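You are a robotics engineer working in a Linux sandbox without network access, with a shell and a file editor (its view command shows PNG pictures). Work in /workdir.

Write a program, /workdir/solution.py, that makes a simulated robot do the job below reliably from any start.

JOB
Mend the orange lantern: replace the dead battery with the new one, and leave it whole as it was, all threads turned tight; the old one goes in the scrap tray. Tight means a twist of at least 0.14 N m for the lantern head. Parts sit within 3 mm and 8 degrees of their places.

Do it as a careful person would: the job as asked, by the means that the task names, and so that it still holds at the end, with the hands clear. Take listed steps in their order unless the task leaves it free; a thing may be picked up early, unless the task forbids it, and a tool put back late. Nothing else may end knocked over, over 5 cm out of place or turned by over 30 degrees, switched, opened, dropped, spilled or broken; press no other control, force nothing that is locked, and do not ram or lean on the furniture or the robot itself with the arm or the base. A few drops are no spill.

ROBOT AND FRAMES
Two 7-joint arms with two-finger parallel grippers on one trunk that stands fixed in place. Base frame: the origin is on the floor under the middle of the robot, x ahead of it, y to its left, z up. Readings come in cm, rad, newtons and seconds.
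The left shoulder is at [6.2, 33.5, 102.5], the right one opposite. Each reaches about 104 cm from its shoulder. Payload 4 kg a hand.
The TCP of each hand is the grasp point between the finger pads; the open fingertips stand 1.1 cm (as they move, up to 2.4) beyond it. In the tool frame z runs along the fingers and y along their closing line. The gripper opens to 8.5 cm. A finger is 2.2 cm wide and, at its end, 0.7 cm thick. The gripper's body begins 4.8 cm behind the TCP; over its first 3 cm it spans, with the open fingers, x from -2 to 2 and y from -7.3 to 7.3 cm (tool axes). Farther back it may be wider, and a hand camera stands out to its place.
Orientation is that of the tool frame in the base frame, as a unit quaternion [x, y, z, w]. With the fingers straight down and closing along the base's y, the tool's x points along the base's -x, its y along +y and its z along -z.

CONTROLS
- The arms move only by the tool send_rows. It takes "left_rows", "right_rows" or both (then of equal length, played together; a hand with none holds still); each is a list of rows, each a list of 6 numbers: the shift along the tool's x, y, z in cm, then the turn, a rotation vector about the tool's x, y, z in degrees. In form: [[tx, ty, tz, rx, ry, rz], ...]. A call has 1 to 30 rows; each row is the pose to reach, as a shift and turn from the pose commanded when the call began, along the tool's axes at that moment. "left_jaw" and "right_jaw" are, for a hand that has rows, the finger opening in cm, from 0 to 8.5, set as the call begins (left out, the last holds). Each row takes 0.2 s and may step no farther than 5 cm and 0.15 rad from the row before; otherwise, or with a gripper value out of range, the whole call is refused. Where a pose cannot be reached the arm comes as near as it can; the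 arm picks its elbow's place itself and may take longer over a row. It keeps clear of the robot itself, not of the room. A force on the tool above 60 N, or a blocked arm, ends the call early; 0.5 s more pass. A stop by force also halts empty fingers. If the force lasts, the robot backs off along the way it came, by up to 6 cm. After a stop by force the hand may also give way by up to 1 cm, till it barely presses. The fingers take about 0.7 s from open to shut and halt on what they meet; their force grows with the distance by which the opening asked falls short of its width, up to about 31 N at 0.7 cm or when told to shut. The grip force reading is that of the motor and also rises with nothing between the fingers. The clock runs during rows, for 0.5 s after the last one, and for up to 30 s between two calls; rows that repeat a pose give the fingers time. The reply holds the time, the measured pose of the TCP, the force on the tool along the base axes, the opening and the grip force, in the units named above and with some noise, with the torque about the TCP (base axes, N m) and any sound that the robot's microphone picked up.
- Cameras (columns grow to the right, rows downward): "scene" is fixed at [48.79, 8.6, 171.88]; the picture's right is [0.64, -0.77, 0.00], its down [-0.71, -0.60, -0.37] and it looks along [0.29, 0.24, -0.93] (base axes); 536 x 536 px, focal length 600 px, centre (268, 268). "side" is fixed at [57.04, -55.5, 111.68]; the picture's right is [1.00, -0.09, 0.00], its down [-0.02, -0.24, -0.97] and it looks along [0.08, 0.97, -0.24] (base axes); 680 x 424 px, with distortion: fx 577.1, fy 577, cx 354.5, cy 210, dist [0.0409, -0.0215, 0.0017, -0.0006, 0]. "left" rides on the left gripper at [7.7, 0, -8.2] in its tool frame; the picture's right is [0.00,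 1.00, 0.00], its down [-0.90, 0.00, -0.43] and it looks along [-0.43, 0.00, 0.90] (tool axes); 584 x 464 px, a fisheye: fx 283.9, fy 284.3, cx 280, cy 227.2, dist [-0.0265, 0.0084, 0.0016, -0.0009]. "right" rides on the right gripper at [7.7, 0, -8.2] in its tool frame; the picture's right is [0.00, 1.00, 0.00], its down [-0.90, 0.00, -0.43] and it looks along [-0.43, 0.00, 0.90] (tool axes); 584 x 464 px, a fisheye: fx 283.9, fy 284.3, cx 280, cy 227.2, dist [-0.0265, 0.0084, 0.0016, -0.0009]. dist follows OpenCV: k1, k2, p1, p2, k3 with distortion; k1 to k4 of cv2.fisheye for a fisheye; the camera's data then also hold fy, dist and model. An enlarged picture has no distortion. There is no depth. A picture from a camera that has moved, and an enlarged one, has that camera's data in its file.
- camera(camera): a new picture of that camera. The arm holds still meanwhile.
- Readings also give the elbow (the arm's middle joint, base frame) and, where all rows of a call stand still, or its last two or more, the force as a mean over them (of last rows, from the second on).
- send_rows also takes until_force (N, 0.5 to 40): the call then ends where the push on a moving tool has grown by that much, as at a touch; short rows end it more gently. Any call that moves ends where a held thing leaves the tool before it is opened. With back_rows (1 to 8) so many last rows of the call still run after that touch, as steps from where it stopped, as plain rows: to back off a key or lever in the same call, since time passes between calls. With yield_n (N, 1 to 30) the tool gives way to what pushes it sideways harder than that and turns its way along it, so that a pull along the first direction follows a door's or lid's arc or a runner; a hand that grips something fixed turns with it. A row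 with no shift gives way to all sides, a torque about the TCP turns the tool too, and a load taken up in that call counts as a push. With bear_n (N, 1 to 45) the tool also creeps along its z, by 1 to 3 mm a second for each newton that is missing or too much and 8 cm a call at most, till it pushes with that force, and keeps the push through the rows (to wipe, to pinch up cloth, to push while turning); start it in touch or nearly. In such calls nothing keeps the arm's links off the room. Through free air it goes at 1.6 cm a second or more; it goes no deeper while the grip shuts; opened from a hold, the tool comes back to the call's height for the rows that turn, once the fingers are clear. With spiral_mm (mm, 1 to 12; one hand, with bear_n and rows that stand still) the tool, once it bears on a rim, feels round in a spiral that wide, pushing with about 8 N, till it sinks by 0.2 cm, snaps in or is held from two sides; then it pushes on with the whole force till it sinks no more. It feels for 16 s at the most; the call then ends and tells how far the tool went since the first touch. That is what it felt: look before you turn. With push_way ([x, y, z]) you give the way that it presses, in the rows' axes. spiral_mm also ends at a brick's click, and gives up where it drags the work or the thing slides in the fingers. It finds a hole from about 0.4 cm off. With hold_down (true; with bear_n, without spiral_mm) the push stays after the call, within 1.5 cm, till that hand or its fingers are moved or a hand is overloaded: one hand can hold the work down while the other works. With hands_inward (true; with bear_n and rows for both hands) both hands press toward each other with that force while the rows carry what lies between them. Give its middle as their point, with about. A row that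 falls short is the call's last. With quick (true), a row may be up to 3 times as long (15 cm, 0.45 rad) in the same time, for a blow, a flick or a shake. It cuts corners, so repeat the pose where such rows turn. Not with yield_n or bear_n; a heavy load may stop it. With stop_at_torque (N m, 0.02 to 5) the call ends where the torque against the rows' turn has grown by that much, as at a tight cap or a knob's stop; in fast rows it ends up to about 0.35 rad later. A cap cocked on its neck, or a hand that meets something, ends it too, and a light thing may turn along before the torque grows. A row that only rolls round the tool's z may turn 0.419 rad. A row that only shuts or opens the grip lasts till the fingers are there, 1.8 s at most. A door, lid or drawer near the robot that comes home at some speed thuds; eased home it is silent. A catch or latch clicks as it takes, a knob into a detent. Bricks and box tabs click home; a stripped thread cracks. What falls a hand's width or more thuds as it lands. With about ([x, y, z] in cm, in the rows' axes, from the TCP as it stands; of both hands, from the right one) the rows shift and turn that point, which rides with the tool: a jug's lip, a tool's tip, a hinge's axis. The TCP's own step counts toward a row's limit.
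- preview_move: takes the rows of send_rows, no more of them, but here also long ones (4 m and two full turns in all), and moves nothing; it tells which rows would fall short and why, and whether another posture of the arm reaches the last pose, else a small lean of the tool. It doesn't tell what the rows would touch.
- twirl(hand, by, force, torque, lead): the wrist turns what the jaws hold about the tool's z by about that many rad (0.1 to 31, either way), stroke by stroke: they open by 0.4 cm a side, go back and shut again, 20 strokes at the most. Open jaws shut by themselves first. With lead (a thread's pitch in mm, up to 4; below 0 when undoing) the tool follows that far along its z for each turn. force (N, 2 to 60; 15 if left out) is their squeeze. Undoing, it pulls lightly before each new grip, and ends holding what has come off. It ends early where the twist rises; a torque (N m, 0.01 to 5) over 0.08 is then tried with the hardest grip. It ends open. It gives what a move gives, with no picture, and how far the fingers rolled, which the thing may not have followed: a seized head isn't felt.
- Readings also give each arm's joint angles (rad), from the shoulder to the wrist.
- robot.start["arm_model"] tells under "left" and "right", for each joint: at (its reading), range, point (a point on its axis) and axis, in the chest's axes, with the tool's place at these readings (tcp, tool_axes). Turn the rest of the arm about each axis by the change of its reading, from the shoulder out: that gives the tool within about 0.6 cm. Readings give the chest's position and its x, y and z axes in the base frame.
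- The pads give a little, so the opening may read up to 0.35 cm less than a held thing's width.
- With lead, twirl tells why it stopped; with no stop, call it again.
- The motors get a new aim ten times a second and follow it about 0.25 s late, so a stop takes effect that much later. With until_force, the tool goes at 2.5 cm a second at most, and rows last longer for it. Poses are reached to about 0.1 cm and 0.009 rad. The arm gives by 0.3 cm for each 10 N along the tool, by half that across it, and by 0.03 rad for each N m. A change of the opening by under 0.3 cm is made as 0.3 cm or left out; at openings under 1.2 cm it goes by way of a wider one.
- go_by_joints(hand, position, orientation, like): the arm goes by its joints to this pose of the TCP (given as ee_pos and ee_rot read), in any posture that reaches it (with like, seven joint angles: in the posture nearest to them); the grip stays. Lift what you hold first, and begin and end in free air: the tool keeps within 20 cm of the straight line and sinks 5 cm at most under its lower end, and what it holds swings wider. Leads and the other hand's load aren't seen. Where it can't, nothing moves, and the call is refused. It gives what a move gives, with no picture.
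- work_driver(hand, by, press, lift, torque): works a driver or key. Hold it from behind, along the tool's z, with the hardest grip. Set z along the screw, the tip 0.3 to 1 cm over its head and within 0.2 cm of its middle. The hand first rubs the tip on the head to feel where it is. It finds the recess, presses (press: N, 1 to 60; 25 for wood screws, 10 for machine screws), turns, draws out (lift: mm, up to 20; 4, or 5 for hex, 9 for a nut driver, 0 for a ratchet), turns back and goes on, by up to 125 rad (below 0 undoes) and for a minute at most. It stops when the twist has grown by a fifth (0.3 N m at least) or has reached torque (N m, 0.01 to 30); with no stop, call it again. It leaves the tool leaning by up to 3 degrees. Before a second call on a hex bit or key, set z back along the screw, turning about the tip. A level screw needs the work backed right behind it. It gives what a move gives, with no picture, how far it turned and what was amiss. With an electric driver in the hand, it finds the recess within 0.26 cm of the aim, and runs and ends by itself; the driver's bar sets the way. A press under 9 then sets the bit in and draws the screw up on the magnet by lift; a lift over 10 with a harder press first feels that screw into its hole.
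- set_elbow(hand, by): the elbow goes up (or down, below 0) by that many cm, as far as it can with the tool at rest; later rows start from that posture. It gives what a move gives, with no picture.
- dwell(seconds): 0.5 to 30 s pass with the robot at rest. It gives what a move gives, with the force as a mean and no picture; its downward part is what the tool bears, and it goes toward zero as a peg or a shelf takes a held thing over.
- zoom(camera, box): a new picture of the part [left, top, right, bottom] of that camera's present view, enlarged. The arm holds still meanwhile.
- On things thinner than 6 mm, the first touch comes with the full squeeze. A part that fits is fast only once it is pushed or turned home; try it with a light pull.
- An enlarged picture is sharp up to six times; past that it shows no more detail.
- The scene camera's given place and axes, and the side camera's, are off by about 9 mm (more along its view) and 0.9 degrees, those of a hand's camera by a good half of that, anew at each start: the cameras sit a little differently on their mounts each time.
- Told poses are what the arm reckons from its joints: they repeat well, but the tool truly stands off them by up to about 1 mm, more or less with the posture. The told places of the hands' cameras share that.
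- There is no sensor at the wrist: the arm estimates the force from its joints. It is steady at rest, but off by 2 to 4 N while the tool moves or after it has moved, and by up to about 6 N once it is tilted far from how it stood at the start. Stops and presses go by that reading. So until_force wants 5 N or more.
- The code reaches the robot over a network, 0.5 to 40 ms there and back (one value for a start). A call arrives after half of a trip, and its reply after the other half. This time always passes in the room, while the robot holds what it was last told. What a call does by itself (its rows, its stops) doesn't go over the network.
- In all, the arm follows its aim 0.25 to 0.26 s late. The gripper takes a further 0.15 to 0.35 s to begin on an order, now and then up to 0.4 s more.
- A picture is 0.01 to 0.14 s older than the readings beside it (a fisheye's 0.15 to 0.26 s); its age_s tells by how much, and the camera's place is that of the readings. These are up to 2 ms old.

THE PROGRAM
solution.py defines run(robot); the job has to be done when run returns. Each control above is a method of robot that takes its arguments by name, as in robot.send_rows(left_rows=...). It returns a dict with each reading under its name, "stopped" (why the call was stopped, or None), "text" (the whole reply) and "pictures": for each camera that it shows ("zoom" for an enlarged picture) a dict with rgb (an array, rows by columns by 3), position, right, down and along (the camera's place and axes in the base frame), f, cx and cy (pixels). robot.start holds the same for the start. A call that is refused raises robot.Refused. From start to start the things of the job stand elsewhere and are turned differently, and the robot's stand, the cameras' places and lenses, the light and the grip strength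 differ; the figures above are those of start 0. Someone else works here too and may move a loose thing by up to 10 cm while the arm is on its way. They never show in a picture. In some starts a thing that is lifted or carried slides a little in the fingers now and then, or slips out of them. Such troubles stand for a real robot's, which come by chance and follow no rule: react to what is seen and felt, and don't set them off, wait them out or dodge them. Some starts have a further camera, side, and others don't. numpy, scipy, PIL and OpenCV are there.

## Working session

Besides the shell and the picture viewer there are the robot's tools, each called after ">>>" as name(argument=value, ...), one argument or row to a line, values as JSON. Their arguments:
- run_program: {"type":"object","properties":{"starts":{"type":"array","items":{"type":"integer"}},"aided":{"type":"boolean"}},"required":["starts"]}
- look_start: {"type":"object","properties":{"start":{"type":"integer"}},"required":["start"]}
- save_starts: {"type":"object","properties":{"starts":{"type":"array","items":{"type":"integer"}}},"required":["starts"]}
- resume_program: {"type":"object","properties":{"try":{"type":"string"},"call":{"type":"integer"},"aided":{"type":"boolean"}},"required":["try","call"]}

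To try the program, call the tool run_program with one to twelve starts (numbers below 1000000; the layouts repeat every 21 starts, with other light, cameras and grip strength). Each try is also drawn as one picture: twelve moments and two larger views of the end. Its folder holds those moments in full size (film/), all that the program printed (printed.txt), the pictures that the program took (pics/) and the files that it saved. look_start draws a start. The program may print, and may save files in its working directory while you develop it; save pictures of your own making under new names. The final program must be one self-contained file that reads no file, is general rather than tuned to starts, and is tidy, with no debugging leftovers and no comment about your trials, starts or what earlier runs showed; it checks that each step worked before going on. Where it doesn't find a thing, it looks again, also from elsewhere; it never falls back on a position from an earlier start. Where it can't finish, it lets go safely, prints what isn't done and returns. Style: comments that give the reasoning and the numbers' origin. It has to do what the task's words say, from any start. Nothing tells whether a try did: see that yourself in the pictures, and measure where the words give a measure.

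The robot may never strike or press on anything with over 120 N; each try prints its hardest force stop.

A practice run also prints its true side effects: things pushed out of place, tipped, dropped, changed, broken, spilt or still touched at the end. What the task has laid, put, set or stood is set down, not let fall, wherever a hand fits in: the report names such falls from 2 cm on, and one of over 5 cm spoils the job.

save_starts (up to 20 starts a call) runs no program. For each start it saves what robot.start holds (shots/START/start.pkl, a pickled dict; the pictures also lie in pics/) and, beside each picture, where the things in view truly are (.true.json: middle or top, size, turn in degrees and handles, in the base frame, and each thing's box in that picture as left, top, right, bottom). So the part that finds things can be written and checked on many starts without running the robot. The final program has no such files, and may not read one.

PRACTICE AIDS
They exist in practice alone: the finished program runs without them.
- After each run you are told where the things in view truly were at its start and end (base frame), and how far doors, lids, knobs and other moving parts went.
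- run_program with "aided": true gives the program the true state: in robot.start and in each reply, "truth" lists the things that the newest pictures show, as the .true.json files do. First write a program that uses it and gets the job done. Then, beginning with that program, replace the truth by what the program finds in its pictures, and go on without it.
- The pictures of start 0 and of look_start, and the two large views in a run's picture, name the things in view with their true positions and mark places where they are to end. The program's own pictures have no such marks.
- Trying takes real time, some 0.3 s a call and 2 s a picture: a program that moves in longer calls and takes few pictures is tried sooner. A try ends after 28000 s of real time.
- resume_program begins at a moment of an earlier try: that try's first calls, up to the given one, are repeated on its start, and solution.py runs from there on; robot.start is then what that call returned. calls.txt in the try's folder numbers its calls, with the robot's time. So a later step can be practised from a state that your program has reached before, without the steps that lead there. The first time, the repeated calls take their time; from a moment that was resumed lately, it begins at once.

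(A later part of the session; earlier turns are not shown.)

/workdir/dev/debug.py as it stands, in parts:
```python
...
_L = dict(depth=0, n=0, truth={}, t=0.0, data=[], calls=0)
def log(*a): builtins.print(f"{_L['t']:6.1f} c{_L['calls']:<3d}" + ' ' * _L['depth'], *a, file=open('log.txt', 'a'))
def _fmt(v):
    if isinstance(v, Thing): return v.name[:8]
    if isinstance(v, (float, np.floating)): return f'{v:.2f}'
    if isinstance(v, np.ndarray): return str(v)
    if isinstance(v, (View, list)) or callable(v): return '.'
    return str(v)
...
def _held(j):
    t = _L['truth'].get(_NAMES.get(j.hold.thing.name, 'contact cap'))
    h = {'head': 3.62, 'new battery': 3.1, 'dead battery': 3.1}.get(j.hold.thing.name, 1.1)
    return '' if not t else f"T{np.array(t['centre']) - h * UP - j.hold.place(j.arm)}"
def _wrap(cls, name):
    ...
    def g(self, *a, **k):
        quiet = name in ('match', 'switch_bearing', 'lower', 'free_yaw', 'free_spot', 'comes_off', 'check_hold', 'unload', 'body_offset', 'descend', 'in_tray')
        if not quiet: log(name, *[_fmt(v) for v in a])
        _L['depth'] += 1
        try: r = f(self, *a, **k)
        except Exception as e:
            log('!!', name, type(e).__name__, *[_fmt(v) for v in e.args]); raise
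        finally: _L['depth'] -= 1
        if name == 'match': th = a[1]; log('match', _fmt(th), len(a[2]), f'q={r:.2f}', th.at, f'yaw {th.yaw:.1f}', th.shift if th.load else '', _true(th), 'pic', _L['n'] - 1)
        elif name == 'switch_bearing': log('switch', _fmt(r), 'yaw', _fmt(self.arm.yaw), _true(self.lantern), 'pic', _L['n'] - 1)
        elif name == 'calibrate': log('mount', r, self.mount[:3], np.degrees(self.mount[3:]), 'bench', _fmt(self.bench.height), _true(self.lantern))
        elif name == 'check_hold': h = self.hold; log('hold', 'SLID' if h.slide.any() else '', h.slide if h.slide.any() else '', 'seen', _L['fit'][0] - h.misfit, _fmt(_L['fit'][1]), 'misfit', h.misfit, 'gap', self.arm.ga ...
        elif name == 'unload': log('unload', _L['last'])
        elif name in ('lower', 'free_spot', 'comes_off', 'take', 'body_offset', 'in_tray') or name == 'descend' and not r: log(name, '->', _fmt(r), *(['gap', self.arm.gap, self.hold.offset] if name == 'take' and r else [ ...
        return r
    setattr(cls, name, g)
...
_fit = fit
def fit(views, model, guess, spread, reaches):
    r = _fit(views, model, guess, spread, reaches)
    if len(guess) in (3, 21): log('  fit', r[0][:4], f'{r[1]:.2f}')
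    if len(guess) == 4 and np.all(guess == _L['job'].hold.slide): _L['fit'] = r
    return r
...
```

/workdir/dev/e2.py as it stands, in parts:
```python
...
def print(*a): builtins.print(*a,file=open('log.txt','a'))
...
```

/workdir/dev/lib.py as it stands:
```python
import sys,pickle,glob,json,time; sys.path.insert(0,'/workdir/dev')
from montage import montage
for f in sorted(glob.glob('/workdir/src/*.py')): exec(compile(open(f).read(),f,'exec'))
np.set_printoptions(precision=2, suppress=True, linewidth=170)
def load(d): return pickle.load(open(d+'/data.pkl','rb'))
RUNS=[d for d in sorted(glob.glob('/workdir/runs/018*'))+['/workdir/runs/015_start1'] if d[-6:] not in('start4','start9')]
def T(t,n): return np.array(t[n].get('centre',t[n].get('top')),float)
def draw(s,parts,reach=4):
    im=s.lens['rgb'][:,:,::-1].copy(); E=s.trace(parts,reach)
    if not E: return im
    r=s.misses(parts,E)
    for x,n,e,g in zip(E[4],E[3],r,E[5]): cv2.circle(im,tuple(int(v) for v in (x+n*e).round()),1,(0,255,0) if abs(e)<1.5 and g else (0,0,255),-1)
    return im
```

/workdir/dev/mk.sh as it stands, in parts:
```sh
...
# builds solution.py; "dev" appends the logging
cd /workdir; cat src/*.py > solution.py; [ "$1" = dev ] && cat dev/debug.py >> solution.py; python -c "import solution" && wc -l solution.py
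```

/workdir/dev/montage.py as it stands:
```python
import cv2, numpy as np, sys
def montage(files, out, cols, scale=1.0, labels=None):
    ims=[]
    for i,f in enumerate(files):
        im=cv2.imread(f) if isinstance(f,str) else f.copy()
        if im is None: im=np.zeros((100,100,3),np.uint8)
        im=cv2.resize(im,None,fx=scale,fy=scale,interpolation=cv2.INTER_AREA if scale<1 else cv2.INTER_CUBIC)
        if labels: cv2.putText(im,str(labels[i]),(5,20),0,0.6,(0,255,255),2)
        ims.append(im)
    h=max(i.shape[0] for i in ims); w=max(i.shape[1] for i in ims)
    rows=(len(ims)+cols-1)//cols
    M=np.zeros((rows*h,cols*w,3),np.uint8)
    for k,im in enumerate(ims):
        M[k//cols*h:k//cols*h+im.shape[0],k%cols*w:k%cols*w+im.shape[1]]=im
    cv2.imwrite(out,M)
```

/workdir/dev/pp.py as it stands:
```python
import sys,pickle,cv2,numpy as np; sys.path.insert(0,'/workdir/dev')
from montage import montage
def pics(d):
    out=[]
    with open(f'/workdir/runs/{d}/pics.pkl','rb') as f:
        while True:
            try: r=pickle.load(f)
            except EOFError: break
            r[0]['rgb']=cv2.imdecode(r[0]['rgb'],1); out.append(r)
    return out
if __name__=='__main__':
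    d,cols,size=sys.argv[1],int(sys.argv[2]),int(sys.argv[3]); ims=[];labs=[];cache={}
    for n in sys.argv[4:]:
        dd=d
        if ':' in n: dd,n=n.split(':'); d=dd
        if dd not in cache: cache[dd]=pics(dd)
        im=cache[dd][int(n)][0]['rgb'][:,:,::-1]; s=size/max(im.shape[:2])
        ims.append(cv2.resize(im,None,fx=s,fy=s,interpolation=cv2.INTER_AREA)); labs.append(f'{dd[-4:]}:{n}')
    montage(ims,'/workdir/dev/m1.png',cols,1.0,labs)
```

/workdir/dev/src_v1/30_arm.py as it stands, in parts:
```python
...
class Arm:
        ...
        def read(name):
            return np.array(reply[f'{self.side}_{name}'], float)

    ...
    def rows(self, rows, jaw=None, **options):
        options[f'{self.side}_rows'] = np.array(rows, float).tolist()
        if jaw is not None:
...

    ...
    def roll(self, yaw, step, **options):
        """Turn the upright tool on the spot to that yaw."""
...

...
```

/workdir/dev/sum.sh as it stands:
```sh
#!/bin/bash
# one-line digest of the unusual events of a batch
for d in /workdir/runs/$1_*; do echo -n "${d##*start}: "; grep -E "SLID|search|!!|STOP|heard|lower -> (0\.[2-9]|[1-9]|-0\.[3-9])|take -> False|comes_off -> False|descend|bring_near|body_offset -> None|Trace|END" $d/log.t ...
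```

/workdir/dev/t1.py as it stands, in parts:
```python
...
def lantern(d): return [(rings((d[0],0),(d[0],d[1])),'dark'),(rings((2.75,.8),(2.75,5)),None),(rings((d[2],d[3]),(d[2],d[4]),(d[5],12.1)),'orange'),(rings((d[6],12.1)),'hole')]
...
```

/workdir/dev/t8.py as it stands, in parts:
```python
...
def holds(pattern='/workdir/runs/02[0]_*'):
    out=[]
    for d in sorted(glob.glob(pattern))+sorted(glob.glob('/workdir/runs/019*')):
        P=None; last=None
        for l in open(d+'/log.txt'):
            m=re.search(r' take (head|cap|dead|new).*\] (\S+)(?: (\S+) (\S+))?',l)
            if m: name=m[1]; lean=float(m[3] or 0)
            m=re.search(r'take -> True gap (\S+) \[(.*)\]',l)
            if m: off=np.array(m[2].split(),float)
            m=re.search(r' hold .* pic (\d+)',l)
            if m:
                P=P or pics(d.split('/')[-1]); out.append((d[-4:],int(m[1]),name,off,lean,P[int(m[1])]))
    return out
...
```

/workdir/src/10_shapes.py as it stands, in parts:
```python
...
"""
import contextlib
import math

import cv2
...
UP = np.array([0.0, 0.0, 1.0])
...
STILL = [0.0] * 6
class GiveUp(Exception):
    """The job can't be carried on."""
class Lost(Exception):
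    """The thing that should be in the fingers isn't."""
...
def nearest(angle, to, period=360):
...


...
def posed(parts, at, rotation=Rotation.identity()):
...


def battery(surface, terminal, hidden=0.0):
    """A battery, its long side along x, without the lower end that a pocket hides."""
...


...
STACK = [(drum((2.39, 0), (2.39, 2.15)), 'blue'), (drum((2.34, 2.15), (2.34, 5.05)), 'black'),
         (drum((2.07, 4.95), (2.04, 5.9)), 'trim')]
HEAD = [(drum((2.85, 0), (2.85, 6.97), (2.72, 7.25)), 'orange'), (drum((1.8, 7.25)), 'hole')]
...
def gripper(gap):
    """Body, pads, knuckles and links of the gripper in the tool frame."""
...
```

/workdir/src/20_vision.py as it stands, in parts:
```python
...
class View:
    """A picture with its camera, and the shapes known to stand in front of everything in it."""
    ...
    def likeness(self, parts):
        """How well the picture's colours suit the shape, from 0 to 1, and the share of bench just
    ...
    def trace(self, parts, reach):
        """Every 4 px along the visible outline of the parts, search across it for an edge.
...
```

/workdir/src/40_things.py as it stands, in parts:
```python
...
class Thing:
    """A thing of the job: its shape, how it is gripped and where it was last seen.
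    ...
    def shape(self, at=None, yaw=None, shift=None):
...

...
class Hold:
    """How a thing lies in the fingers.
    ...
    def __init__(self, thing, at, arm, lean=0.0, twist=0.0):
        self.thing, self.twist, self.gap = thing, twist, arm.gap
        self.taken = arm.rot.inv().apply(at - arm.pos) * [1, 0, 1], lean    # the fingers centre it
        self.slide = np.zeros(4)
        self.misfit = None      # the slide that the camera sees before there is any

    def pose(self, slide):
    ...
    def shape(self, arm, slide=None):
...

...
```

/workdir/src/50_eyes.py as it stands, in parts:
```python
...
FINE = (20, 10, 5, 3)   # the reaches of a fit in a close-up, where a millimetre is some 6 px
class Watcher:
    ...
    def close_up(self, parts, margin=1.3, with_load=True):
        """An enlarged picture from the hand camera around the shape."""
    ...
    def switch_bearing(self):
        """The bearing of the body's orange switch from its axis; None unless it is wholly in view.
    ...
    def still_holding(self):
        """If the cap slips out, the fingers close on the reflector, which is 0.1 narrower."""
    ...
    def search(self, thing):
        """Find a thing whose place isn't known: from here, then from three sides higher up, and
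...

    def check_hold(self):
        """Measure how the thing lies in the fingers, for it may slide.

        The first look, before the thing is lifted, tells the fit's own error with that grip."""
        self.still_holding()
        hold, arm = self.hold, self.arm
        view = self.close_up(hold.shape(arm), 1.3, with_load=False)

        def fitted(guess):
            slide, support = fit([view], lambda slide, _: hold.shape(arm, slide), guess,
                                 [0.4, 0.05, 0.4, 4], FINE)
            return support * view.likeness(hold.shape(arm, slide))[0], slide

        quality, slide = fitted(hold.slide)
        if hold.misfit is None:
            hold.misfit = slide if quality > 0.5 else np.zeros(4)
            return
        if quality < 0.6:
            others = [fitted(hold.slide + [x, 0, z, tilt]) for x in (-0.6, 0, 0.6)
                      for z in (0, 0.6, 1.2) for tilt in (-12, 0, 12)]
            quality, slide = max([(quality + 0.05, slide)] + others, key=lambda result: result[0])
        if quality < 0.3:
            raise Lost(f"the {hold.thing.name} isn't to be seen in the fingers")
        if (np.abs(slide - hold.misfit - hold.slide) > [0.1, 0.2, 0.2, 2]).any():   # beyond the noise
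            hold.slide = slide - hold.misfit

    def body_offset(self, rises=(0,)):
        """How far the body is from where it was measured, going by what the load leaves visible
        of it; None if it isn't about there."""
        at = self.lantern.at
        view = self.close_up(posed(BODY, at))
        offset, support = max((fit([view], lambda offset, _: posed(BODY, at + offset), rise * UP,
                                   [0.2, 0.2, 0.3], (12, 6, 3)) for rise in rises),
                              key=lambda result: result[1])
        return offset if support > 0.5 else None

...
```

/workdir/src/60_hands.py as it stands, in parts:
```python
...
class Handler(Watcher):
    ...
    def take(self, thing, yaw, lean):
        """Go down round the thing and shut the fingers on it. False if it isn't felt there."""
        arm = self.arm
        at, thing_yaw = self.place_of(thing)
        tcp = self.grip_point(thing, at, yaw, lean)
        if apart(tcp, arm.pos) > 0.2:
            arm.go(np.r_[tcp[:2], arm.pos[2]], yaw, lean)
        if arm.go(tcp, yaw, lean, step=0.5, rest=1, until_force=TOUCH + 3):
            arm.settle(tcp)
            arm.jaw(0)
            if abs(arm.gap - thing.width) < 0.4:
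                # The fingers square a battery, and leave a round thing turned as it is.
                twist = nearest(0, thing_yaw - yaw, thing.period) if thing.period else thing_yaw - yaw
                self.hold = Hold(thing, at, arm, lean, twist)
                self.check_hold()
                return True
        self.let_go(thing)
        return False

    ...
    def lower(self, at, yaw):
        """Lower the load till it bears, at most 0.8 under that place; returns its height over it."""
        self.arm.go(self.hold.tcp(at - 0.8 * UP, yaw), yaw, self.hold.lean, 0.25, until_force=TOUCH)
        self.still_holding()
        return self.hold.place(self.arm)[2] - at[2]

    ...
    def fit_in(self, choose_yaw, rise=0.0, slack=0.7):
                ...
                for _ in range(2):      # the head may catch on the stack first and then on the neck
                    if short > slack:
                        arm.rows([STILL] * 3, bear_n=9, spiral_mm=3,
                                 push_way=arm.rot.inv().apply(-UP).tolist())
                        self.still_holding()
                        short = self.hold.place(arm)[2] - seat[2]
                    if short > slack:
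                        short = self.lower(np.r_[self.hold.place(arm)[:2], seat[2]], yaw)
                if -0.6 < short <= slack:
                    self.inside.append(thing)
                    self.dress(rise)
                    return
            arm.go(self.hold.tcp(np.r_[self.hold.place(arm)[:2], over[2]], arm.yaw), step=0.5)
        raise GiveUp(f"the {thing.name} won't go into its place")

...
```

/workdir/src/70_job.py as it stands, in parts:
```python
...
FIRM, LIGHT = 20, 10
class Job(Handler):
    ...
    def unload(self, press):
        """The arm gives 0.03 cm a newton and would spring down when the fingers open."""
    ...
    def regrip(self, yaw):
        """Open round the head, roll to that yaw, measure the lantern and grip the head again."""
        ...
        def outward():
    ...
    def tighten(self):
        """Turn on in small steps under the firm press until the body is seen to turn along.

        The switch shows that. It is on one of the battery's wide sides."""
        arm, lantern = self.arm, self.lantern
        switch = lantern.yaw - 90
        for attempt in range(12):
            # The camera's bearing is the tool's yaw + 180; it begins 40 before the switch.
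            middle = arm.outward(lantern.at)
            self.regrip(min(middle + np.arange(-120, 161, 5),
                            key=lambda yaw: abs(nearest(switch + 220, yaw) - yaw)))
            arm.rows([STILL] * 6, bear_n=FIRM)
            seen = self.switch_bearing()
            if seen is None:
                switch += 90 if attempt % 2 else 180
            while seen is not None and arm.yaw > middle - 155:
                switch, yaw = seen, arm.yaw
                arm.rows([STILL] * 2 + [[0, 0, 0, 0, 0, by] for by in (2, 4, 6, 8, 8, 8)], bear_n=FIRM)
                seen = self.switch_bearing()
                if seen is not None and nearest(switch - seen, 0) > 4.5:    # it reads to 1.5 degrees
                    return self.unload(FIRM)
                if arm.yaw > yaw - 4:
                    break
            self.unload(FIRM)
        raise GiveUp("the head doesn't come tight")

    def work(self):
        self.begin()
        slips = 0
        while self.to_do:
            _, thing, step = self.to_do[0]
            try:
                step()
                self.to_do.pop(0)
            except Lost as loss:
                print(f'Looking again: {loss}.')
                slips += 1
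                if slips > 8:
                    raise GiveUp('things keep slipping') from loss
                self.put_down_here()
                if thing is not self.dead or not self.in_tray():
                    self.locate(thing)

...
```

>>> run_program(
  starts=[1002,1004,1017,1001],
  aided=true,
)

```text
start 1002: the program ran to its end; ended at 423 s after 263 calls; force stops 0; side effects: none; picture: runs/022_start1002/film.png
truly, at the start (base frame, cm): lantern body middle [74.6, 43.4, 76.9], turned -53.0 degrees; new battery middle [70.2, 32.5, 77.1], turned -127.0 degrees; reflector cup middle [74.6, 43.4, 83.3], turned -53.0 degrees; thick lens middle [74.6, 43.4, 85.0], turned -53.0 degrees; lantern head middle [74.6, 43.4, 82.5], turned -53.0 degrees; scrap tray inside top [91.2, 26.0, 74.4], turned -90.0 degrees
truly, at the end (base frame, cm): lantern body middle [75.5, 43.6, 76.9], turned -57.0 degrees; new battery middle [75.5, 43.6, 78.3], turned 123.0 degrees; contact cap middle [75.5, 43.6, 80.9], turned -56.0 degrees; light puck middle [75.5, 43.6, 82.6], turned -56.0 degrees; reflector cup middle [75.4, 43.6, 83.3], turned -56.0 degrees; thick lens middle [75.4, 43.7, 85.0], turned -56.0 degrees; lantern head middle [75.5, 43.6, 82.5], turned 92.0 degrees; dead battery middle [90.1, 26.2, 77.5], turned -4.0 degrees; scrap tray inside top [91.2, 26.0, 74.4], turned -90.0 degrees; scrap tray middle [91.2, 26.0, 75.5], turned -90.0 degrees; duster middle [73.8, 13.0, 75.6], its own corners [[65.3, 22.1, 74.6], [63.4, 3.9, 74.5], [84.4, 4.0, 74.5], [84.6, 22.1, 74.5]], 54% lying open; rag dish middle [74.0, 13.0, 75.1], turned -90.0 degrees

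start 1004: the program ran to its end; ended at 538 s after 366 calls; force stops 0; side effects: none; picture: runs/022_start1004/film.png
truly, at the start (base frame, cm): lantern body middle [68.7, 36.3, 76.9], turned -104.0 degrees; new battery middle [61.0, 27.7, 77.1], turned 99.0 degrees; reflector cup middle [68.7, 36.3, 83.3], turned -104.0 degrees; thick lens middle [68.7, 36.3, 85.0], turned -104.0 degrees; lantern head middle [68.7, 36.3, 82.5], turned -104.0 degrees; scrap tray inside top [81.2, 21.0, 74.4], turned -90.0 degrees; duster middle [63.8, 8.0, 75.6], its own corners [[55.3, 17.1, 74.6], [53.4, -1.1, 74.5], [74.4, -1.0, 74.5], [74.6, 17.1, 74.5]], 54% lying open; rag dish middle [64.0, 8.0, 75.1], turned -90.0 degrees; card holder middle [42.0, 86.2, 74.9], turned 0.0 degrees
truly, at the end (base frame, cm): lantern body middle [69.2, 36.3, 76.9], turned -104.0 degrees; new battery middle [69.3, 36.3, 78.3], turned -104.0 degrees; contact cap middle [69.3, 36.3, 80.9], turned -103.0 degrees; reflector cup middle [69.2, 36.3, 83.3], turned -103.0 degrees; thick lens middle [69.1, 36.3, 85.0], turned -103.0 degrees; lantern head middle [69.2, 36.3, 82.5], turned 131.0 degrees; dead battery middle [80.4, 21.1, 77.5], turned 171.0 degrees; scrap tray inside top [81.2, 21.0, 74.4], turned -90.0 degrees; scrap tray middle [81.2, 21.0, 75.5], turned -90.0 degrees; lantern leaflet middle [101.8, 35.9, 87.3], turned -91.0 degrees; duster middle [63.7, 7.9, 75.6], its own corners [[55.4, 17.0, 74.6], [53.3, -1.2, 74.5], [74.3, -1.2, 74.5], [74.6, 16.9, 74.5]], 53% lying open; rag dish middle [64.0, 7.8, 75.1], turned -90.0 degrees
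Stopped: the head doesn't come tight. Not done: screwing the head on tight.

start 1017: the program ran to its end; ended at 421 s after 277 calls; force stops 0; side effects: none; picture: runs/022_start1017/film.png
truly, at the start (base frame, cm): lantern body middle [69.3, -24.6, 76.9], turned 176.0 degrees; new battery middle [76.0, -37.5, 77.1], turned -42.0 degrees; reflector cup middle [69.3, -24.6, 83.3], turned 176.0 degrees; thick lens middle [69.3, -24.6, 85.0], turned 176.0 degrees; lantern head middle [69.3, -24.6, 82.5], turned 176.0 degrees; scrap tray inside top [68.7, -46.1, 74.4], turned -135.0 degrees; duster middle [47.2, -43.0, 75.6], its own corners [[47.7, -30.6, 74.6], [33.4, -42.1, 74.5], [48.4, -56.8, 74.5], [61.3, -44.1, 74.5]], 54% lying open; rag dish middle [47.4, -43.1, 75.1], turned -135.0 degrees; scrap tray middle [68.7, -46.1, 75.5], turned -135.0 degrees
truly, at the end (base frame, cm): lantern body middle [70.1, -24.8, 76.9], turned 169.0 degrees; new battery middle [70.2, -24.8, 78.3], turned -11.0 degrees; light puck middle [70.1, -24.7, 82.6], turned 169.0 degrees; reflector cup middle [70.1, -24.8, 83.3], turned 169.0 degrees; thick lens middle [70.1, -24.8, 85.0], turned 169.0 degrees; lantern head middle [70.1, -24.8, 82.5], turned -113.0 degrees; dead battery middle [67.8, -45.8, 77.5], turned 169.0 degrees; scrap tray inside top [68.7, -46.1, 74.4], turned -135.0 degrees; scrap tray middle [68.7, -46.1, 75.5], turned -135.0 degrees; duster middle [47.2, -43.0, 75.6], its own corners [[47.7, -30.6, 74.6], [33.4, -42.1, 74.5], [48.4, -56.8, 74.5], [61.3, -44.1, 74.5]], 54% lying open; rag dish middle [47.4, -43.1, 75.1], turned -135.0 degrees; lantern leaflet middle [85.5, -60.8, 87.3], turned -127.0 degrees

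start 1001: the program ran to its end; ended at 446 s after 292 calls; force stops 0; side effects: none; picture: runs/022_start1001/film.png
truly, at the start (base frame, cm): lantern body middle [64.8, 31.7, 76.9], turned -123.0 degrees; new battery middle [57.8, 21.6, 77.1], turned 26.0 degrees; reflector cup middle [64.8, 31.7, 83.3], turned -123.0 degrees; thick lens middle [64.8, 31.7, 85.0], turned -123.0 degrees; lantern head middle [64.8, 31.7, 82.5], turned -123.0 degrees; scrap tray inside top [81.2, 21.0, 74.4], turned -90.0 degrees; duster middle [63.8, 8.0, 75.6], its own corners [[55.3, 17.1, 74.6], [53.4, -1.1, 74.5], [74.4, -1.0, 74.5], [74.6, 17.1, 74.5]], 54% lying open; rag dish middle [64.0, 8.0, 75.1], turned -90.0 degrees
truly, at the end (base frame, cm): lantern body middle [65.7, 31.2, 76.9], turned -136.0 degrees; new battery middle [65.7, 31.2, 78.3], turned 44.0 degrees; contact cap middle [65.6, 31.2, 80.9], turned -139.0 degrees; light puck middle [65.6, 31.3, 82.6], turned -139.0 degrees; reflector cup middle [65.6, 31.3, 83.3], turned -139.0 degrees; thick lens middle [65.6, 31.3, 85.0], turned -139.0 degrees; lantern head middle [65.7, 31.2, 82.5], turned -61.0 degrees; dead battery middle [80.4, 21.1, 77.5], turned 171.0 degrees; scrap tray inside top [81.2, 21.0, 74.4], turned -90.0 degrees; scrap tray middle [81.2, 21.0, 75.5], turned -90.0 degrees; duster middle [63.8, 8.0, 75.6], its own corners [[55.3, 17.1, 74.6], [53.4, -1.1, 74.5], [74.4, -1.0, 74.5], [74.6, 17.1, 74.5]], 54% lying open; rag dish middle [64.0, 8.0, 75.1], turned -90.0 degrees; lantern leaflet middle [103.2, 26.1, 87.3], turned -102.0 degrees
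```

```bash
cd /workdir; dev/sum.sh 022; sed -n '/ tighten/,$p' runs/022_start1004/log.txt | grep -E "switch|regrip|bear" | cut -c1-100 | head -40; sed -n '/take_stack_off/,/ scrap/p' runs/022_start1001/log.txt | cut -c1-170 | head -50
```

```text
1001: 170 hold SLID [-0.24 -0.05 1.03 7.23] pic 29|172 lower -> -0.78|194 hold SLID [-0.11 0.01 0.1 -1.2 ] pic 35|199 hold SLID [-0.11 0.01 0.1 -1.2 ] pic 37|203 hold SLID [-0.11 0.01 0.1 -1.2 ] pic 38|223 hold SLID [-0.11 -0. 0.11 0.48] pic 44|227 hold SLID [-0.11 -0. 0.11 0.48] pic 46|229 hold SLID [-0.11 -0. 0.11 0.48] pic 47|233 lower -> 4.51|274 hold SLID [-0.12 0.04 0.54 1.78] pic 55|275 hold SLID [-0.12 0.04 0.54 1.78] pic 56|284 lower -> 1.32|289 STOP it sank and bears again, or is held from two|446 END 0|

1002: 176 hold SLID [ 0.12 0.03 -0.03 1.39] pic 29|241 hold SLID [-0.02 0.02 0.36 -0.64] pic 46|243 hold SLID [-0.02 0.02 0.36 -0.64] pic 47|246 lower -> 4.47|423 END 0|

1004: 177 hold SLID [-0.25 -0.02 0.98 7.91] pic 29|179 lower -> -0.68|209 hold SLID [-0.12 0.05 0.12 -1.01] pic 37|213 hold SLID [-0.12 0.05 0.12 -1.01] pic 38|263 search cap with|533 !! tighten GiveUp the head doesn't come tight|533 !! screw_head_on GiveUp the head doesn't come tight|538 END 1|

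1017: 230 hold SLID [ 0.02 -0.04 0.34 -0.63] pic 44|234 hold SLID [ 0.02 -0.04 0.34 -0.63] pic 46|236 hold SLID [ 0.02 -0.04 0.34 -0.63] pic 47|421 END 0|

 408.0 c261   regrip -152.03
 416.7 c267     bear F[-1.6, -0.6, 18.0] T[-0.37, 0.32, 0.12] z82.96
 416.7 c268   switch None yaw -152.23  err[ 0.04 -0.01] tyaw -104.0 pic 76
 417.5 c269   regrip -297.00
 426.3 c275     bear F[-3.6, 1.7, 16.0] T[-0.09, 0.56, 0.12] z83.13
 426.3 c276   switch None yaw -296.82  err[0.07 0.03] tyaw -104.0 pic 78
 427.1 c277   regrip -242.04
 434.5 c283     bear F[-3.8, 1.3, 18.5] T[-0.17, 0.47, 0.17] z82.93
 434.5 c284   switch None yaw -242.42  err[0.11 0.09] tyaw -104.0 pic 80
 435.3 c285   regrip -62.08
 445.2 c291     bear F[-2.5, -0.7, 19.2] T[0.02, 0.23, 0.17] z82.97
 445.2 c292   switch 163.57 yaw -62.26  err[0.05 0.03] tyaw -104.0 pic 82
 447.4 c293     bear F[-0.9, 1.2, 19.7] T[-0.46, 0.47, 0.2] z82.94
 447.4 c294   switch None yaw -70.05  err[0.15 0.03] tyaw -104.0 pic 83
 448.2 c295   regrip -297.03
 458.6 c301     bear F[-7.0, 0.5, 19.4] T[0.0, 0.43, 0.03] z83.15
 458.6 c302   switch None yaw -297.07  err[ 0.1  -0.01] tyaw -104.0 pic 85
 459.5 c303   regrip -157.00
 468.1 c309     bear F[-2.3, -2.4, 17.4] T[-0.12, 0.14, 0.0] z82.93
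 468.1 c310   switch None yaw -157.27  err[0.12 0.05] tyaw -104.0 pic 87
 468.9 c311   regrip -67.05
 477.6 c317     bear F[-1.7, -1.5, 17.6] T[0.06, 0.28, 0.07] z83.1
 477.6 c318   switch 166.61 yaw -67.32  err[0.05 0.03] tyaw -104.0 pic 89
 479.8 c319     bear F[-0.9, -1.2, 20.6] T[-0.26, 0.36, 0.2] z83.01
 479.8 c320   switch None yaw -75.30  err[0.05 0.03] tyaw -104.0 pic 90
 480.6 c321   regrip -297.04
 491.3 c327     bear F[-5.2, 0.9, 18.8] T[-0.07, 0.48, 0.07] z83.18
 491.3 c328   switch None yaw -296.56  err[-0.03  0.02] tyaw -104.0 pic 92
 492.1 c329   regrip -242.03
 499.6 c335     bear F[-3.9, 0.6, 18.2] T[-0.12, 0.55, 0.19] z83.06
 499.6 c336   switch None yaw -242.16  err[0.01 0.08] tyaw -104.0 pic 94
 500.4 c337   regrip -62.09
 510.3 c343     bear F[-1.4, 0.1, 16.1] T[-0.11, 0.56, -0.02] z82.94
 510.3 c344   switch 167.00 yaw -62.58  err[0.08 0.07] tyaw -104.0 pic 96
 512.5 c345     bear F[-1.7, -1.4, 19.9] T[0.21, 0.53, 0.1] z82.93
 512.5 c346   switch None yaw -70.30  err[0.08 0.07] tyaw -104.0 pic 97
 513.3 c347   regrip -297.07
 523.2 c353     bear F[-3.4, 1.3, 18.1] T[-0.35, 0.11, 0.14] z82.97
 523.2 c354   switch None yaw -296.66  err[ 0.   -0.05] tyaw -104.0 pic 99
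 524.0 c355   regrip -151.97
 144.0 c77  take_stack_off
 144.0 c77   pick cap with
 144.0 c77    grip cap with . 0.00
 144.0 c77     find lantern . 6.60
 149.1 c80      match lantern 1 q=0.77 [65.14 31.39 73.92] yaw 0.0 [-0.01 -0.14 -0.07]  err[0.06 0.01] tyaw -121.0 pic 21
 151.0 c83     match lantern 1 q=0.80 [65.15 31.48 73.92] yaw 0.0 [-0.02 -0.17 -0.12]  err[ 0.05 -0.08] tyaw -121.0 pic 22
 151.0 c83     take cap with -181.71 0.00
 159.7 c89      hold   seen [0. 0. 0. 0.] 0.76 misfit [ 0.11  0.02 -0.33 -1.36] gap 4.76 T[ 0.07 -0.01  0.31] pic 23
 159.7 c89     take -> True gap 4.76 [0.   0.   2.66]
 159.7 c89    lift
 162.4 c92     hold   seen [-0.   -0.    0.06  0.22] 0.80 misfit [ 0.11  0.02 -0.33 -1.36] gap 4.76 T[ 0.05 -0.02  0.3 ] pic 24
 162.4 c92   find lantern .
 164.0 c94    match lantern 9 q=0.85 [65.18 31.47 73.92] yaw 58.8 [-0.01 -0.02 -0.01]  err[ 0.02 -0.07] tyaw -121.0 pic 25
 164.0 c94   park
 164.0 c96    free_spot -> [55.5  38.   73.92]
 164.0 c96    set_down [55.5  38.   73.92] -171.83
 164.0 c96     carry [55.5  38.   73.92] -171.83
 166.2 c98      hold   seen [-0.01  0.    0.02 -0.05] 0.80 misfit [ 0.11  0.02 -0.33 -1.36] gap 4.76 T[0.13 0.03 0.31] pic 28
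 170.2 c100     hold SLID [-0.24 -0.05  1.03  7.23] seen [ 0.09 -0.02  0.04  1.41] 0.55 misfit [ 0.11  0.02 -0.33 -1.36] gap 4.76 T[ 0.18 -0.01  1.24] pic 29
 172.1 c101    lower -> -0.78
 172.1 c101    let_go cap with
 174.7 c103 scrap
```

```bash
cd /workdir; grep -h " hold " runs/022*/log.txt | grep -v "seen \[0. 0. 0. 0.\]" | sed -E 's/^ *[0-9.]+ c[0-9]+ +hold +//; s/misfit.*gap/gap/' | awk '{$1=$1};1' | head -70
```

```text
seen [ 0. -0.03 0.02 0.08] 0.85 gap 5.68 T[ 0.1 -0.12 0.16] pic 19
seen [ 0. -0.02 -0.01 0.1 ] 0.88 gap 5.68 T[ 0.03 -0.2 0.19] pic 20
seen [-0. -0. 0.06 0.22] 0.80 gap 4.76 T[ 0.05 -0.02 0.3 ] pic 24
seen [-0.01 0. 0.02 -0.05] 0.80 gap 4.76 T[0.13 0.03 0.31] pic 28
SLID [-0.24 -0.05 1.03 7.23] seen [ 0.09 -0.02 0.04 1.41] 0.55 gap 4.76 T[ 0.18 -0.01 1.24] pic 29
SLID [-0.11 0.01 0.1 -1.2 ] seen [-0.11 0.01 0.1 -1.2 ] 0.69 gap 2.21 T[0.12 0.2 0.1 ] pic 35
SLID [-0.11 0.01 0.1 -1.2 ] seen [-0.11 0.04 0.1 -1.34] 0.68 gap 2.21 T[0.14 0.01 0.19] pic 37
SLID [-0.11 0.01 0.1 -1.2 ] seen [-0.08 0.05 0.11 -1.41] 0.62 gap 2.21 T[ 0.19 -0.03 0.18] pic 38
SLID [-0.11 -0. 0.11 0.48] seen [-0.11 -0. 0.11 0.48] 0.62 gap 2.21 T[0.2 0.02 0.24] pic 44
SLID [-0.11 -0. 0.11 0.48] seen [-0.03 -0.01 -0. 0.02] 0.70 gap 2.21 T[0.14 0.05 0.19] pic 46
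SLID [-0.11 -0. 0.11 0.48] seen [-0.06 -0.01 0.3 0.07] 0.84 gap 2.21 T[ 0.16 0.07 -0.02] pic 47
seen [-0.05 0.02 0.09 0.06] 0.72 gap 4.76 T[0.12 0.05 0.12] pic 53
SLID [-0.12 0.04 0.54 1.78] seen [ 0.08 0.04 0.1 -0.14] 0.52 gap 4.73 T[0.24 0.01 0.32] pic 55
SLID [-0.12 0.04 0.54 1.78] seen [-0.12 0.02 0.54 1.82] 0.83 gap 4.73 T[ 0.23 -0. 0.34] pic 56
seen [ 0. 0.03 -0.01 -0.21] 0.87 gap 5.68 T[ 0.04 -0.02 0.05] pic 62
seen [ 0.06 -0.02 -0.05 -0.02] 0.77 gap 5.68 T[-0.04 -0.03 0.13] pic 64
seen [ 0.05 -0.02 0. 0.03] 0.83 gap 5.68 T[-0.02 -0.05 0.04] pic 65
seen [-0.03 0.03 -0. -0.07] 0.66 gap 5.64 T[ 0.06 -0.04 0.07] pic 19
seen [ 0.02 0.02 -0.01 -0.02] 0.84 gap 5.64 T[ 0.14 0.01 -0. ] pic 20
seen [-0.03 0.05 -0.04 -0. ] 0.74 gap 4.76 T[0.14 0.03 0.03] pic 24
seen [-0.04 0.02 -0.01 0.02] 0.71 gap 4.76 T[ 0.1 -0.03 0.08] pic 28
SLID [ 0.12 0.03 -0.03 1.39] seen [ 0.12 0.03 -0.03 1.39] 0.52 gap 4.76 T[ 0.01 -0.06 -0.02] pic 29
seen [-0.04 0.02 0.07 -1.41] 0.77 gap 2.21 T[ 0.17 0.03 -0.07] pic 35
seen [-0.04 -0.03 0.12 -1. ] 0.72 gap 2.21 T[ 0.16 0.02 -0.05] pic 37
seen [-0.04 0.01 0.15 -0.17] 0.77 gap 2.21 T[ 0.13 -0.01 -0.11] pic 38
seen [ 0.06 -0.01 -0.05 -0.1 ] 0.93 gap 2.21 T[ 0.08 0.09 -0.05] pic 44
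SLID [-0.02 0.02 0.36 -0.64] seen [-0.02 0.02 0.36 -0.64] 0.91 gap 2.21 T[ 0.19 -0.09 -0.1 ] pic 46
SLID [-0.02 0.02 0.36 -0.64] seen [-0.02 0.02 0.37 -0.45] 0.87 gap 2.21 T[ 0.2 -0.09 -0.08] pic 47
seen [-0.02 0. 0.01 -0.17] 0.65 gap 4.73 T[ 0.15 -0.01 0.04] pic 53
seen [ 0.06 0.01 -0.12 -0.83] 0.70 gap 4.73 T[0.18 0. 0.06] pic 55
seen [-0.02 0.01 -0.02 -0.3 ] 0.66 gap 4.73 T[ 0.13 0.06 -0.01] pic 56
seen [-0.02 0. 0.02 -0.03] 0.71 gap 5.67 T[ 0.02 0.01 -0.03] pic 62
seen [-0.03 -0.01 0.01 0.05] 0.83 gap 5.67 T[ 0.1 -0.06 -0.04] pic 64
seen [0.01 0.02 0. 0.12] 0.79 gap 5.67 T[0.09 0.01 0.02] pic 65
seen [ 0.03 -0.01 -0.01 -0.03] 0.76 gap 5.59 T[ 0.15 -0.11 0.12] pic 19
seen [ 0.02 0.01 -0.03 0.1 ] 0.84 gap 5.59 T[ 0.13 -0.08 0.17] pic 20
seen [-0.01 -0. 0. 0.09] 0.75 gap 4.75 T[ 0.02 -0.02 0.23] pic 24
seen [-0.01 0.04 0. 0.08] 0.78 gap 4.75 T[0.06 0.03 0.24] pic 28
SLID [-0.25 -0.02 0.98 7.91] seen [ 0.1 -0.01 -0.06 0.85] 0.53 gap 4.75 T[0.06 0.07 1.25] pic 29
seen [-0.08 -0.01 0.12 -1.08] 0.68 gap 2.21 T[-0.05 0.03 0.03] pic 35
SLID [-0.12 0.05 0.12 -1.01] seen [-0.12 0.05 0.12 -1.01] 0.67 gap 2.21 T[0.15 0.02 0.2 ] pic 37
SLID [-0.12 0.05 0.12 -1.01] seen [-0.15 0.06 0.12 -1. ] 0.71 gap 2.21 T[ 0.16 -0.02 0.19] pic 38
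seen [ 0.01 0.03 -0.03 0.06] 0.89 gap 2.21 T[-0.05 -0.04 0.07] pic 44
seen [-0.06 -0.09 -0.02 -0.14] 0.85 gap 2.21 T[-0.06 0.05 0.18] pic 46
seen [-0.03 -0.05 -0.01 0.04] 0.89 gap 2.21 T[ 0.03 -0.03 0.11] pic 47
seen [-0.05 0.01 0. -0.39] 0.71 gap 4.75 T[-0.02 -0.05 0.15] pic 58
seen [-0.03 0.01 0.02 -0.15] 0.72 gap 4.75 T[ 0.04 -0.03 0.13] pic 60
seen [-0.03 0.01 0.02 -0.13] 0.69 gap 4.75 T[0.03 0.01 0.19] pic 61
seen [ 0.04 0. -0.02 0.06] 0.86 gap 5.69 T[0.04 0.01 0.11] pic 67
seen [ 0.04 -0.04 -0.01 0.03] 0.76 gap 5.69 T[0.01 0.08 0.11] pic 69
seen [ 0.06 -0.06 -0. 0.06] 0.80 gap 5.69 T[-0.07 0.05 0.07] pic 70
seen [-0.03 -0.08 -0.02 0. ] 0.78 gap 5.67 T[-0.01 -0.12 0.18] pic 19
seen [ 0.02 -0.02 -0.04 0.1 ] 0.63 gap 5.67 T[-0.02 -0.05 0.22] pic 20
seen [0.03 0.02 0.03 0.09] 0.73 gap 4.77 T[ 0.03 -0.12 0.26] pic 24
seen [ 0.05 -0.01 0.06 0.15] 0.69 gap 4.77 T[-0.04 -0.06 0.18] pic 28
seen [ 0.08 -0.01 0.05 0.13] 0.67 gap 4.77 T[-0.04 -0.03 0.25] pic 29
seen [ 0.11 0.02 -0.09 0.01] 0.61 gap 2.2 T[-0.09 -0.11 -0.02] pic 34
seen [-0.01 -0.01 0.05 -0.84] 0.71 gap 2.2 T[-0.09 -0.14 0.03] pic 35
seen [ 0.03 0.02 0.02 -1.01] 0.72 gap 2.2 T[-0.09 -0.07 0.01] pic 37
seen [ 0.06 0.01 0.02 -1.1 ] 0.59 gap 2.2 T[-0.05 -0.1 -0.01] pic 38
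SLID [ 0.02 -0.04 0.34 -0.63] seen [ 0.02 -0.04 0.34 -0.63] 0.80 gap 2.2 T[-0.05 -0.29 0.04] pic 44
SLID [ 0.02 -0.04 0.34 -0.63] seen [-0.04 -0.02 0.39 -0.41] 0.84 gap 2.2 T[ 0.05 -0.18 0.16] pic 46
SLID [ 0.02 -0.04 0.34 -0.63] seen [-0.06 -0.03 0.41 -0.71] 0.84 gap 2.2 T[ 0.03 -0.2 0.07] pic 47
seen [ 0. 0.02 0.02 -0.13] 0.71 gap 4.77 T[ 0.06 -0.18 0.15] pic 53
seen [-0.02 0.04 0.01 -0.13] 0.77 gap 4.77 T[-0.03 -0.15 0.13] pic 55
seen [-0. 0.02 -0.02 -0.06] 0.76 gap 4.77 T[-0.06 -0.13 0.18] pic 56
seen [ 0.01 0.01 -0.02 -0.18] 0.76 gap 5.67 T[ 0.05 -0.15 0.14] pic 62
seen [ 0.07 -0.02 0. 0.16] 0.75 gap 5.67 T[-0.03 -0.16 0.11] pic 64
seen [ 0.06 -0.02 0.04 0.25] 0.76 gap 5.67 T[-0.06 -0.18 0.04] pic 65
```

```bash
cd /workdir; cat > dev/t12.py <<'E'
from lib import *
from pp import pics
import re
class A: pass
TH={'cap':Thing('s',STACK),'head':Thing('h',HEAD),'dead':Thing('d',battery('dark',.43)),'new':Thing('n',battery('teal',.29))}
res={}
for d in sorted(glob.glob('/workdir/runs/022*')):
    P=pics(d.split('/')[-1]); G=[]
    for l in open(d+'/log.txt'):
        m=re.search(r' take (head|cap|dead|new).* (\S+) (\S+)$',l)
        if m: G.append(dict(name=m[1],lean=float(m[3]),pics=[]))
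        m=re.search(r'take -> True gap (\S+) \[(.*)\]',l)
        if m: G[-1]['off']=np.array(m[2].split(),float)
        m=re.search(r' hold .* pic (\d+)',l)
        if m: G[-1]['pics'].append(int(m[1]))
    for g in G:
        if len(g['pics'])<2: continue
        p,(pos,rot,gap),mount,gain,_=P[g['pics'][0]]; a=A(); a.pos,a.rot,a.gap=pos,rot,gap
        h=Hold(TH[g['name']],pos+rot.apply(g['off']),a,g['lean']); sh=h.shape(a); front=posed(gripper(gap),pos,rot)
        def edges(rgb): return View(dict(p,rgb=rgb),gain,mount,front).trace(sh,8)[4:]
        e0,r0=edges(p['rgb'])
        for n in g['pics'][1:]:
            q=P[n][0]; R=P[n][1][1]
            if abs(q['f']-p['f'])>.1 or np.abs(R.inv().apply(q['along'])-rot.inv().apply(p['along'])).max()>2e-3: continue
            out=[]
            for s in (0,3,6,12):
                e,r=edges(np.roll(q['rgb'],-s,0)); out.append((r&r0&(np.hypot(*(e-e0).T)<1.2)).sum()/(r0&r).sum())
                out.append((r&r0&(np.hypot(*(e-e0).T)<1.2)).sum()/(r0).sum())
            res.setdefault(g['name'],[]).append(out)
for k,r in res.items():
    r=np.array(r); print(k,len(r),'same min',r[:,:2].min(0),'med',np.median(r[:,:2],0),' shifted max',r[:,2:].max(0))
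E
cd dev; python t12.py
```

```text
head 11 same min [0.07 0.06] med [0.86 0.78]  shifted max [0.29 0.27 0.4  0.38 0.07 0.06]
cap 22 same min [0.31 0.24] med [0.82 0.78]  shifted max [0.3  0.29 0.21 0.16 0.27 0.15]
dead 9 same min [0.58 0.56] med [0.75 0.75]  shifted max [0.47 0.47 0.18 0.18 0.28 0.13]
new 6 same min [0.45 0.3 ] med [0.67 0.66]  shifted max [0.55 0.49 0.51 0.27 0.28 0.14]
```

```bash
cd /workdir; python - <<'E'
s=open('dev/t12.py').read()
s=s.replace("trace(sh,8)[4:]","trace(sh,8)[3:]").replace("e0,r0=edges(p['rgb'])","n0,e0,r0=edges(p['rgb']); r0=r0&(np.abs(n0[:,1])>.6)")
s=s.replace("(0,3,6,12)","(0,4,7,12,20,35)").replace("e,r=edges(np.roll(q['rgb'],-s,0)); out.append((r&r0&(np.hypot(*(e-e0).T)<1.2)).sum()/(r0&r).sum())","_,e,r=edges(np.roll(q['rgb'],-s,0))").replace("<1.2)).sum()/(r0).sum())","<2)).sum()/(r0).sum())")
s=s.replace("if len(g['pics'])<2: continue","if len(g['pics'])<2 or g is G[0]: continue")
s=s[:s.index("for k,r in res")]+"for k,r in res.items():\n    r=np.array(r); print(k,len(r),'same',np.sort(r[:,0])[:6],'shifted max',r[:,1:].max(0))\n"
open('dev/t12.py','w').write(s)
E
cd dev; python t12.py
```

```text
cap 22 same [0.14 0.64 0.74 0.76 0.77 0.78] shifted max [0.21 0.13 0.17 0.22 0.35]
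dead 9 same [0.65 0.7  0.71 0.71 0.73 0.74] shifted max [0.35 0.13 0.07 0.1  0.11]
new 6 same [0.06 0.07 0.56 0.81 0.93 0.99] shifted max [0.37 0.03 0.06 0.05 0.09]
head 10 same [0.75 0.8  0.82 0.82 0.86 0.89] shifted max [0.08 0.02 0.04 0.04 0.03]
```

```bash
cd /workdir; cat > dev/ed.py <<'E'
def sub(f,a,b):
    f='/workdir/'+f; s=open(f).read(); assert s.count(a)==1,(f,a,s.count(a)); open(f,'w').write(s.replace(a,b))
def between(f,a,b,new):
    f='/workdir/'+f; s=open(f).read(); i=s.index(a); j=s.index(b,i) if b else len(s); open(f,'w').write(s[:i]+new+s[j:])
E
python - <<'E'
import sys; sys.path.insert(0,'dev')
from ed import *
sub('src/10_shapes.py','import contextlib\n','import contextlib\nimport copy\n')
sub('src/20_vision.py','''

def fit(views''','''
    def same_edges(self, parts, later):
        """The share of the shape's crosswise edges that a later picture shows at the same pixels."""
        again = copy.copy(self)
        again.rgb = later.rgb
        *_, normal, edge, real = self.trace(parts, 8)
        *_, edge_later, real_later = again.trace(parts, 8)
        crosswise = real & (np.abs(normal[:, 1]) > 0.6)
        same = real_later & (np.hypot(*(edge_later - edge).T) < 2)
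        return np.count_nonzero(same & crosswise) / max(1, np.count_nonzero(crosswise))


def fit(views''')
sub('src/40_things.py','''        self.misfit = None      # the slide that the camera sees before there is any
''','''        self.misfit = np.zeros(4)   # the slide that the camera sees before there is any
        self.seen = None            # the view and the shape when it was last measured
''')
between('src/50_eyes.py','    def check_hold(','    def body_offset','''    def check_hold(self, fresh=False):
        """See whether the thing has slid in the fingers, and if so how far.

        The look at a fresh grip tells the fit's own error, some millimetres along the view."""
        self.still_holding()
        hold, arm = self.hold, self.arm
        view = self.close_up(hold.shape(arm, np.zeros(4)), 1.35, with_load=False)
        # Two thirds of the edges and more stay put unless it slides, and under a third if it does.
        if hold.seen and hold.seen[0].same_edges(hold.seen[1], view) > 0.5:
            return

        def fitted(x=0.0, z=0.0, tilt=0.0):
            """A slide is mostly downward, so the further a guess is from that the less it counts."""
            slide, support = fit([view], lambda slide, _: hold.shape(arm, slide),
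                                 hold.slide + hold.misfit + [x, 0, z, tilt], [0.2, 0.05, 0.4, 2], FINE)
            doubt = 0.1 * abs(x) + 0.04 * abs(z) + 0.008 * abs(tilt)
            return support * view.likeness(hold.shape(arm, slide))[0] - doubt, slide

        quality, slide = fitted()
        if fresh:
            hold.misfit = slide if quality > 0.45 else hold.misfit
        else:
            if quality < 0.7:
                quality, slide = max((fitted(x, z, tilt) for x in (-0.6, 0, 0.6) for tilt in (-12, 0, 12)
                                      for z in (-0.5, 0, 0.5, 1)), key=lambda result: result[0])
            if quality < 0.3:
                raise Lost(f"the {hold.thing.name} isn't to be seen in the fingers")
            hold.slide = slide - hold.misfit
        hold.seen = view, hold.shape(arm, hold.slide + hold.misfit)

''')
sub('src/60_hands.py','''                self.check_hold()
                return True''','''                self.check_hold(fresh=True)
                return True''')
sub('src/60_hands.py','at most 0.8 under','at most 1.5 under')
sub('src/60_hands.py','at - 0.8 * UP','at - 1.5 * UP')
sub('src/60_hands.py','if -0.6 < short <= slack','if -1.3 < short <= slack')
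between('src/70_job.py','        for attempt in range(12):','    def work(','''        middle, misses = arm.outward(lantern.at), 0

        def room(yaw):
            """How far the hand can turn from that yaw with the switch within 45 degrees of the
            camera's bearing, which is the yaw + 180."""
            before = nearest(yaw + 180 - switch, 0)
            return min(before + 45, yaw - middle + 165) if before <= 40 else -before

        for _ in range(12):
            self.regrip(max(middle + np.arange(-160, 166, 2), key=room))
            arm.rows([STILL] * 6, bear_n=FIRM)
            seen = self.switch_bearing()
            if seen is None:
                switch, misses = switch + (90 if misses % 2 else 180), misses + 1
            while seen is not None and room(arm.yaw - 2) > 0:
                switch, yaw = seen, arm.yaw
                arm.rows([STILL] * 2 + [[0, 0, 0, 0, 0, by] for by in (2, 4, 6, 8, 8, 8)], bear_n=FIRM)
                seen = self.switch_bearing()
                if seen is not None and nearest(switch - seen, 0) > 4.5:    # it reads to 1.5 degrees
                    return self.unload(FIRM)
                if arm.yaw > yaw - 4:
                    break
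            self.unload(FIRM)
        raise GiveUp("the head doesn't come tight")

''')
between('dev/debug.py',"        elif name == 'check_hold'","        elif name == 'unload'","""        elif name == 'check_hold':
            h = self.hold; new = _L.pop('fit', None)
            log('hold', 'ref' if k.get('fresh') else 'SLID' if new else 'same', *([h.misfit if k.get('fresh') else h.slide, _fmt(new[1])] if new else []), 'gap', self.arm.gap, _held(self), 'pic', _L['n'] - 1)
""")
sub('dev/debug.py',"np.all(guess == _L['job'].hold.slide)","np.allclose(guess, _L['job'].hold.slide + _L['job'].hold.misfit)")
sub('dev/sum.sh',"s/ seen .*(pic)/ \\1/;","s/ gap \\S+//; s/hold SLID/SL/;")
E
dev/mk.sh dev
```

```text
1423 solution.py
```

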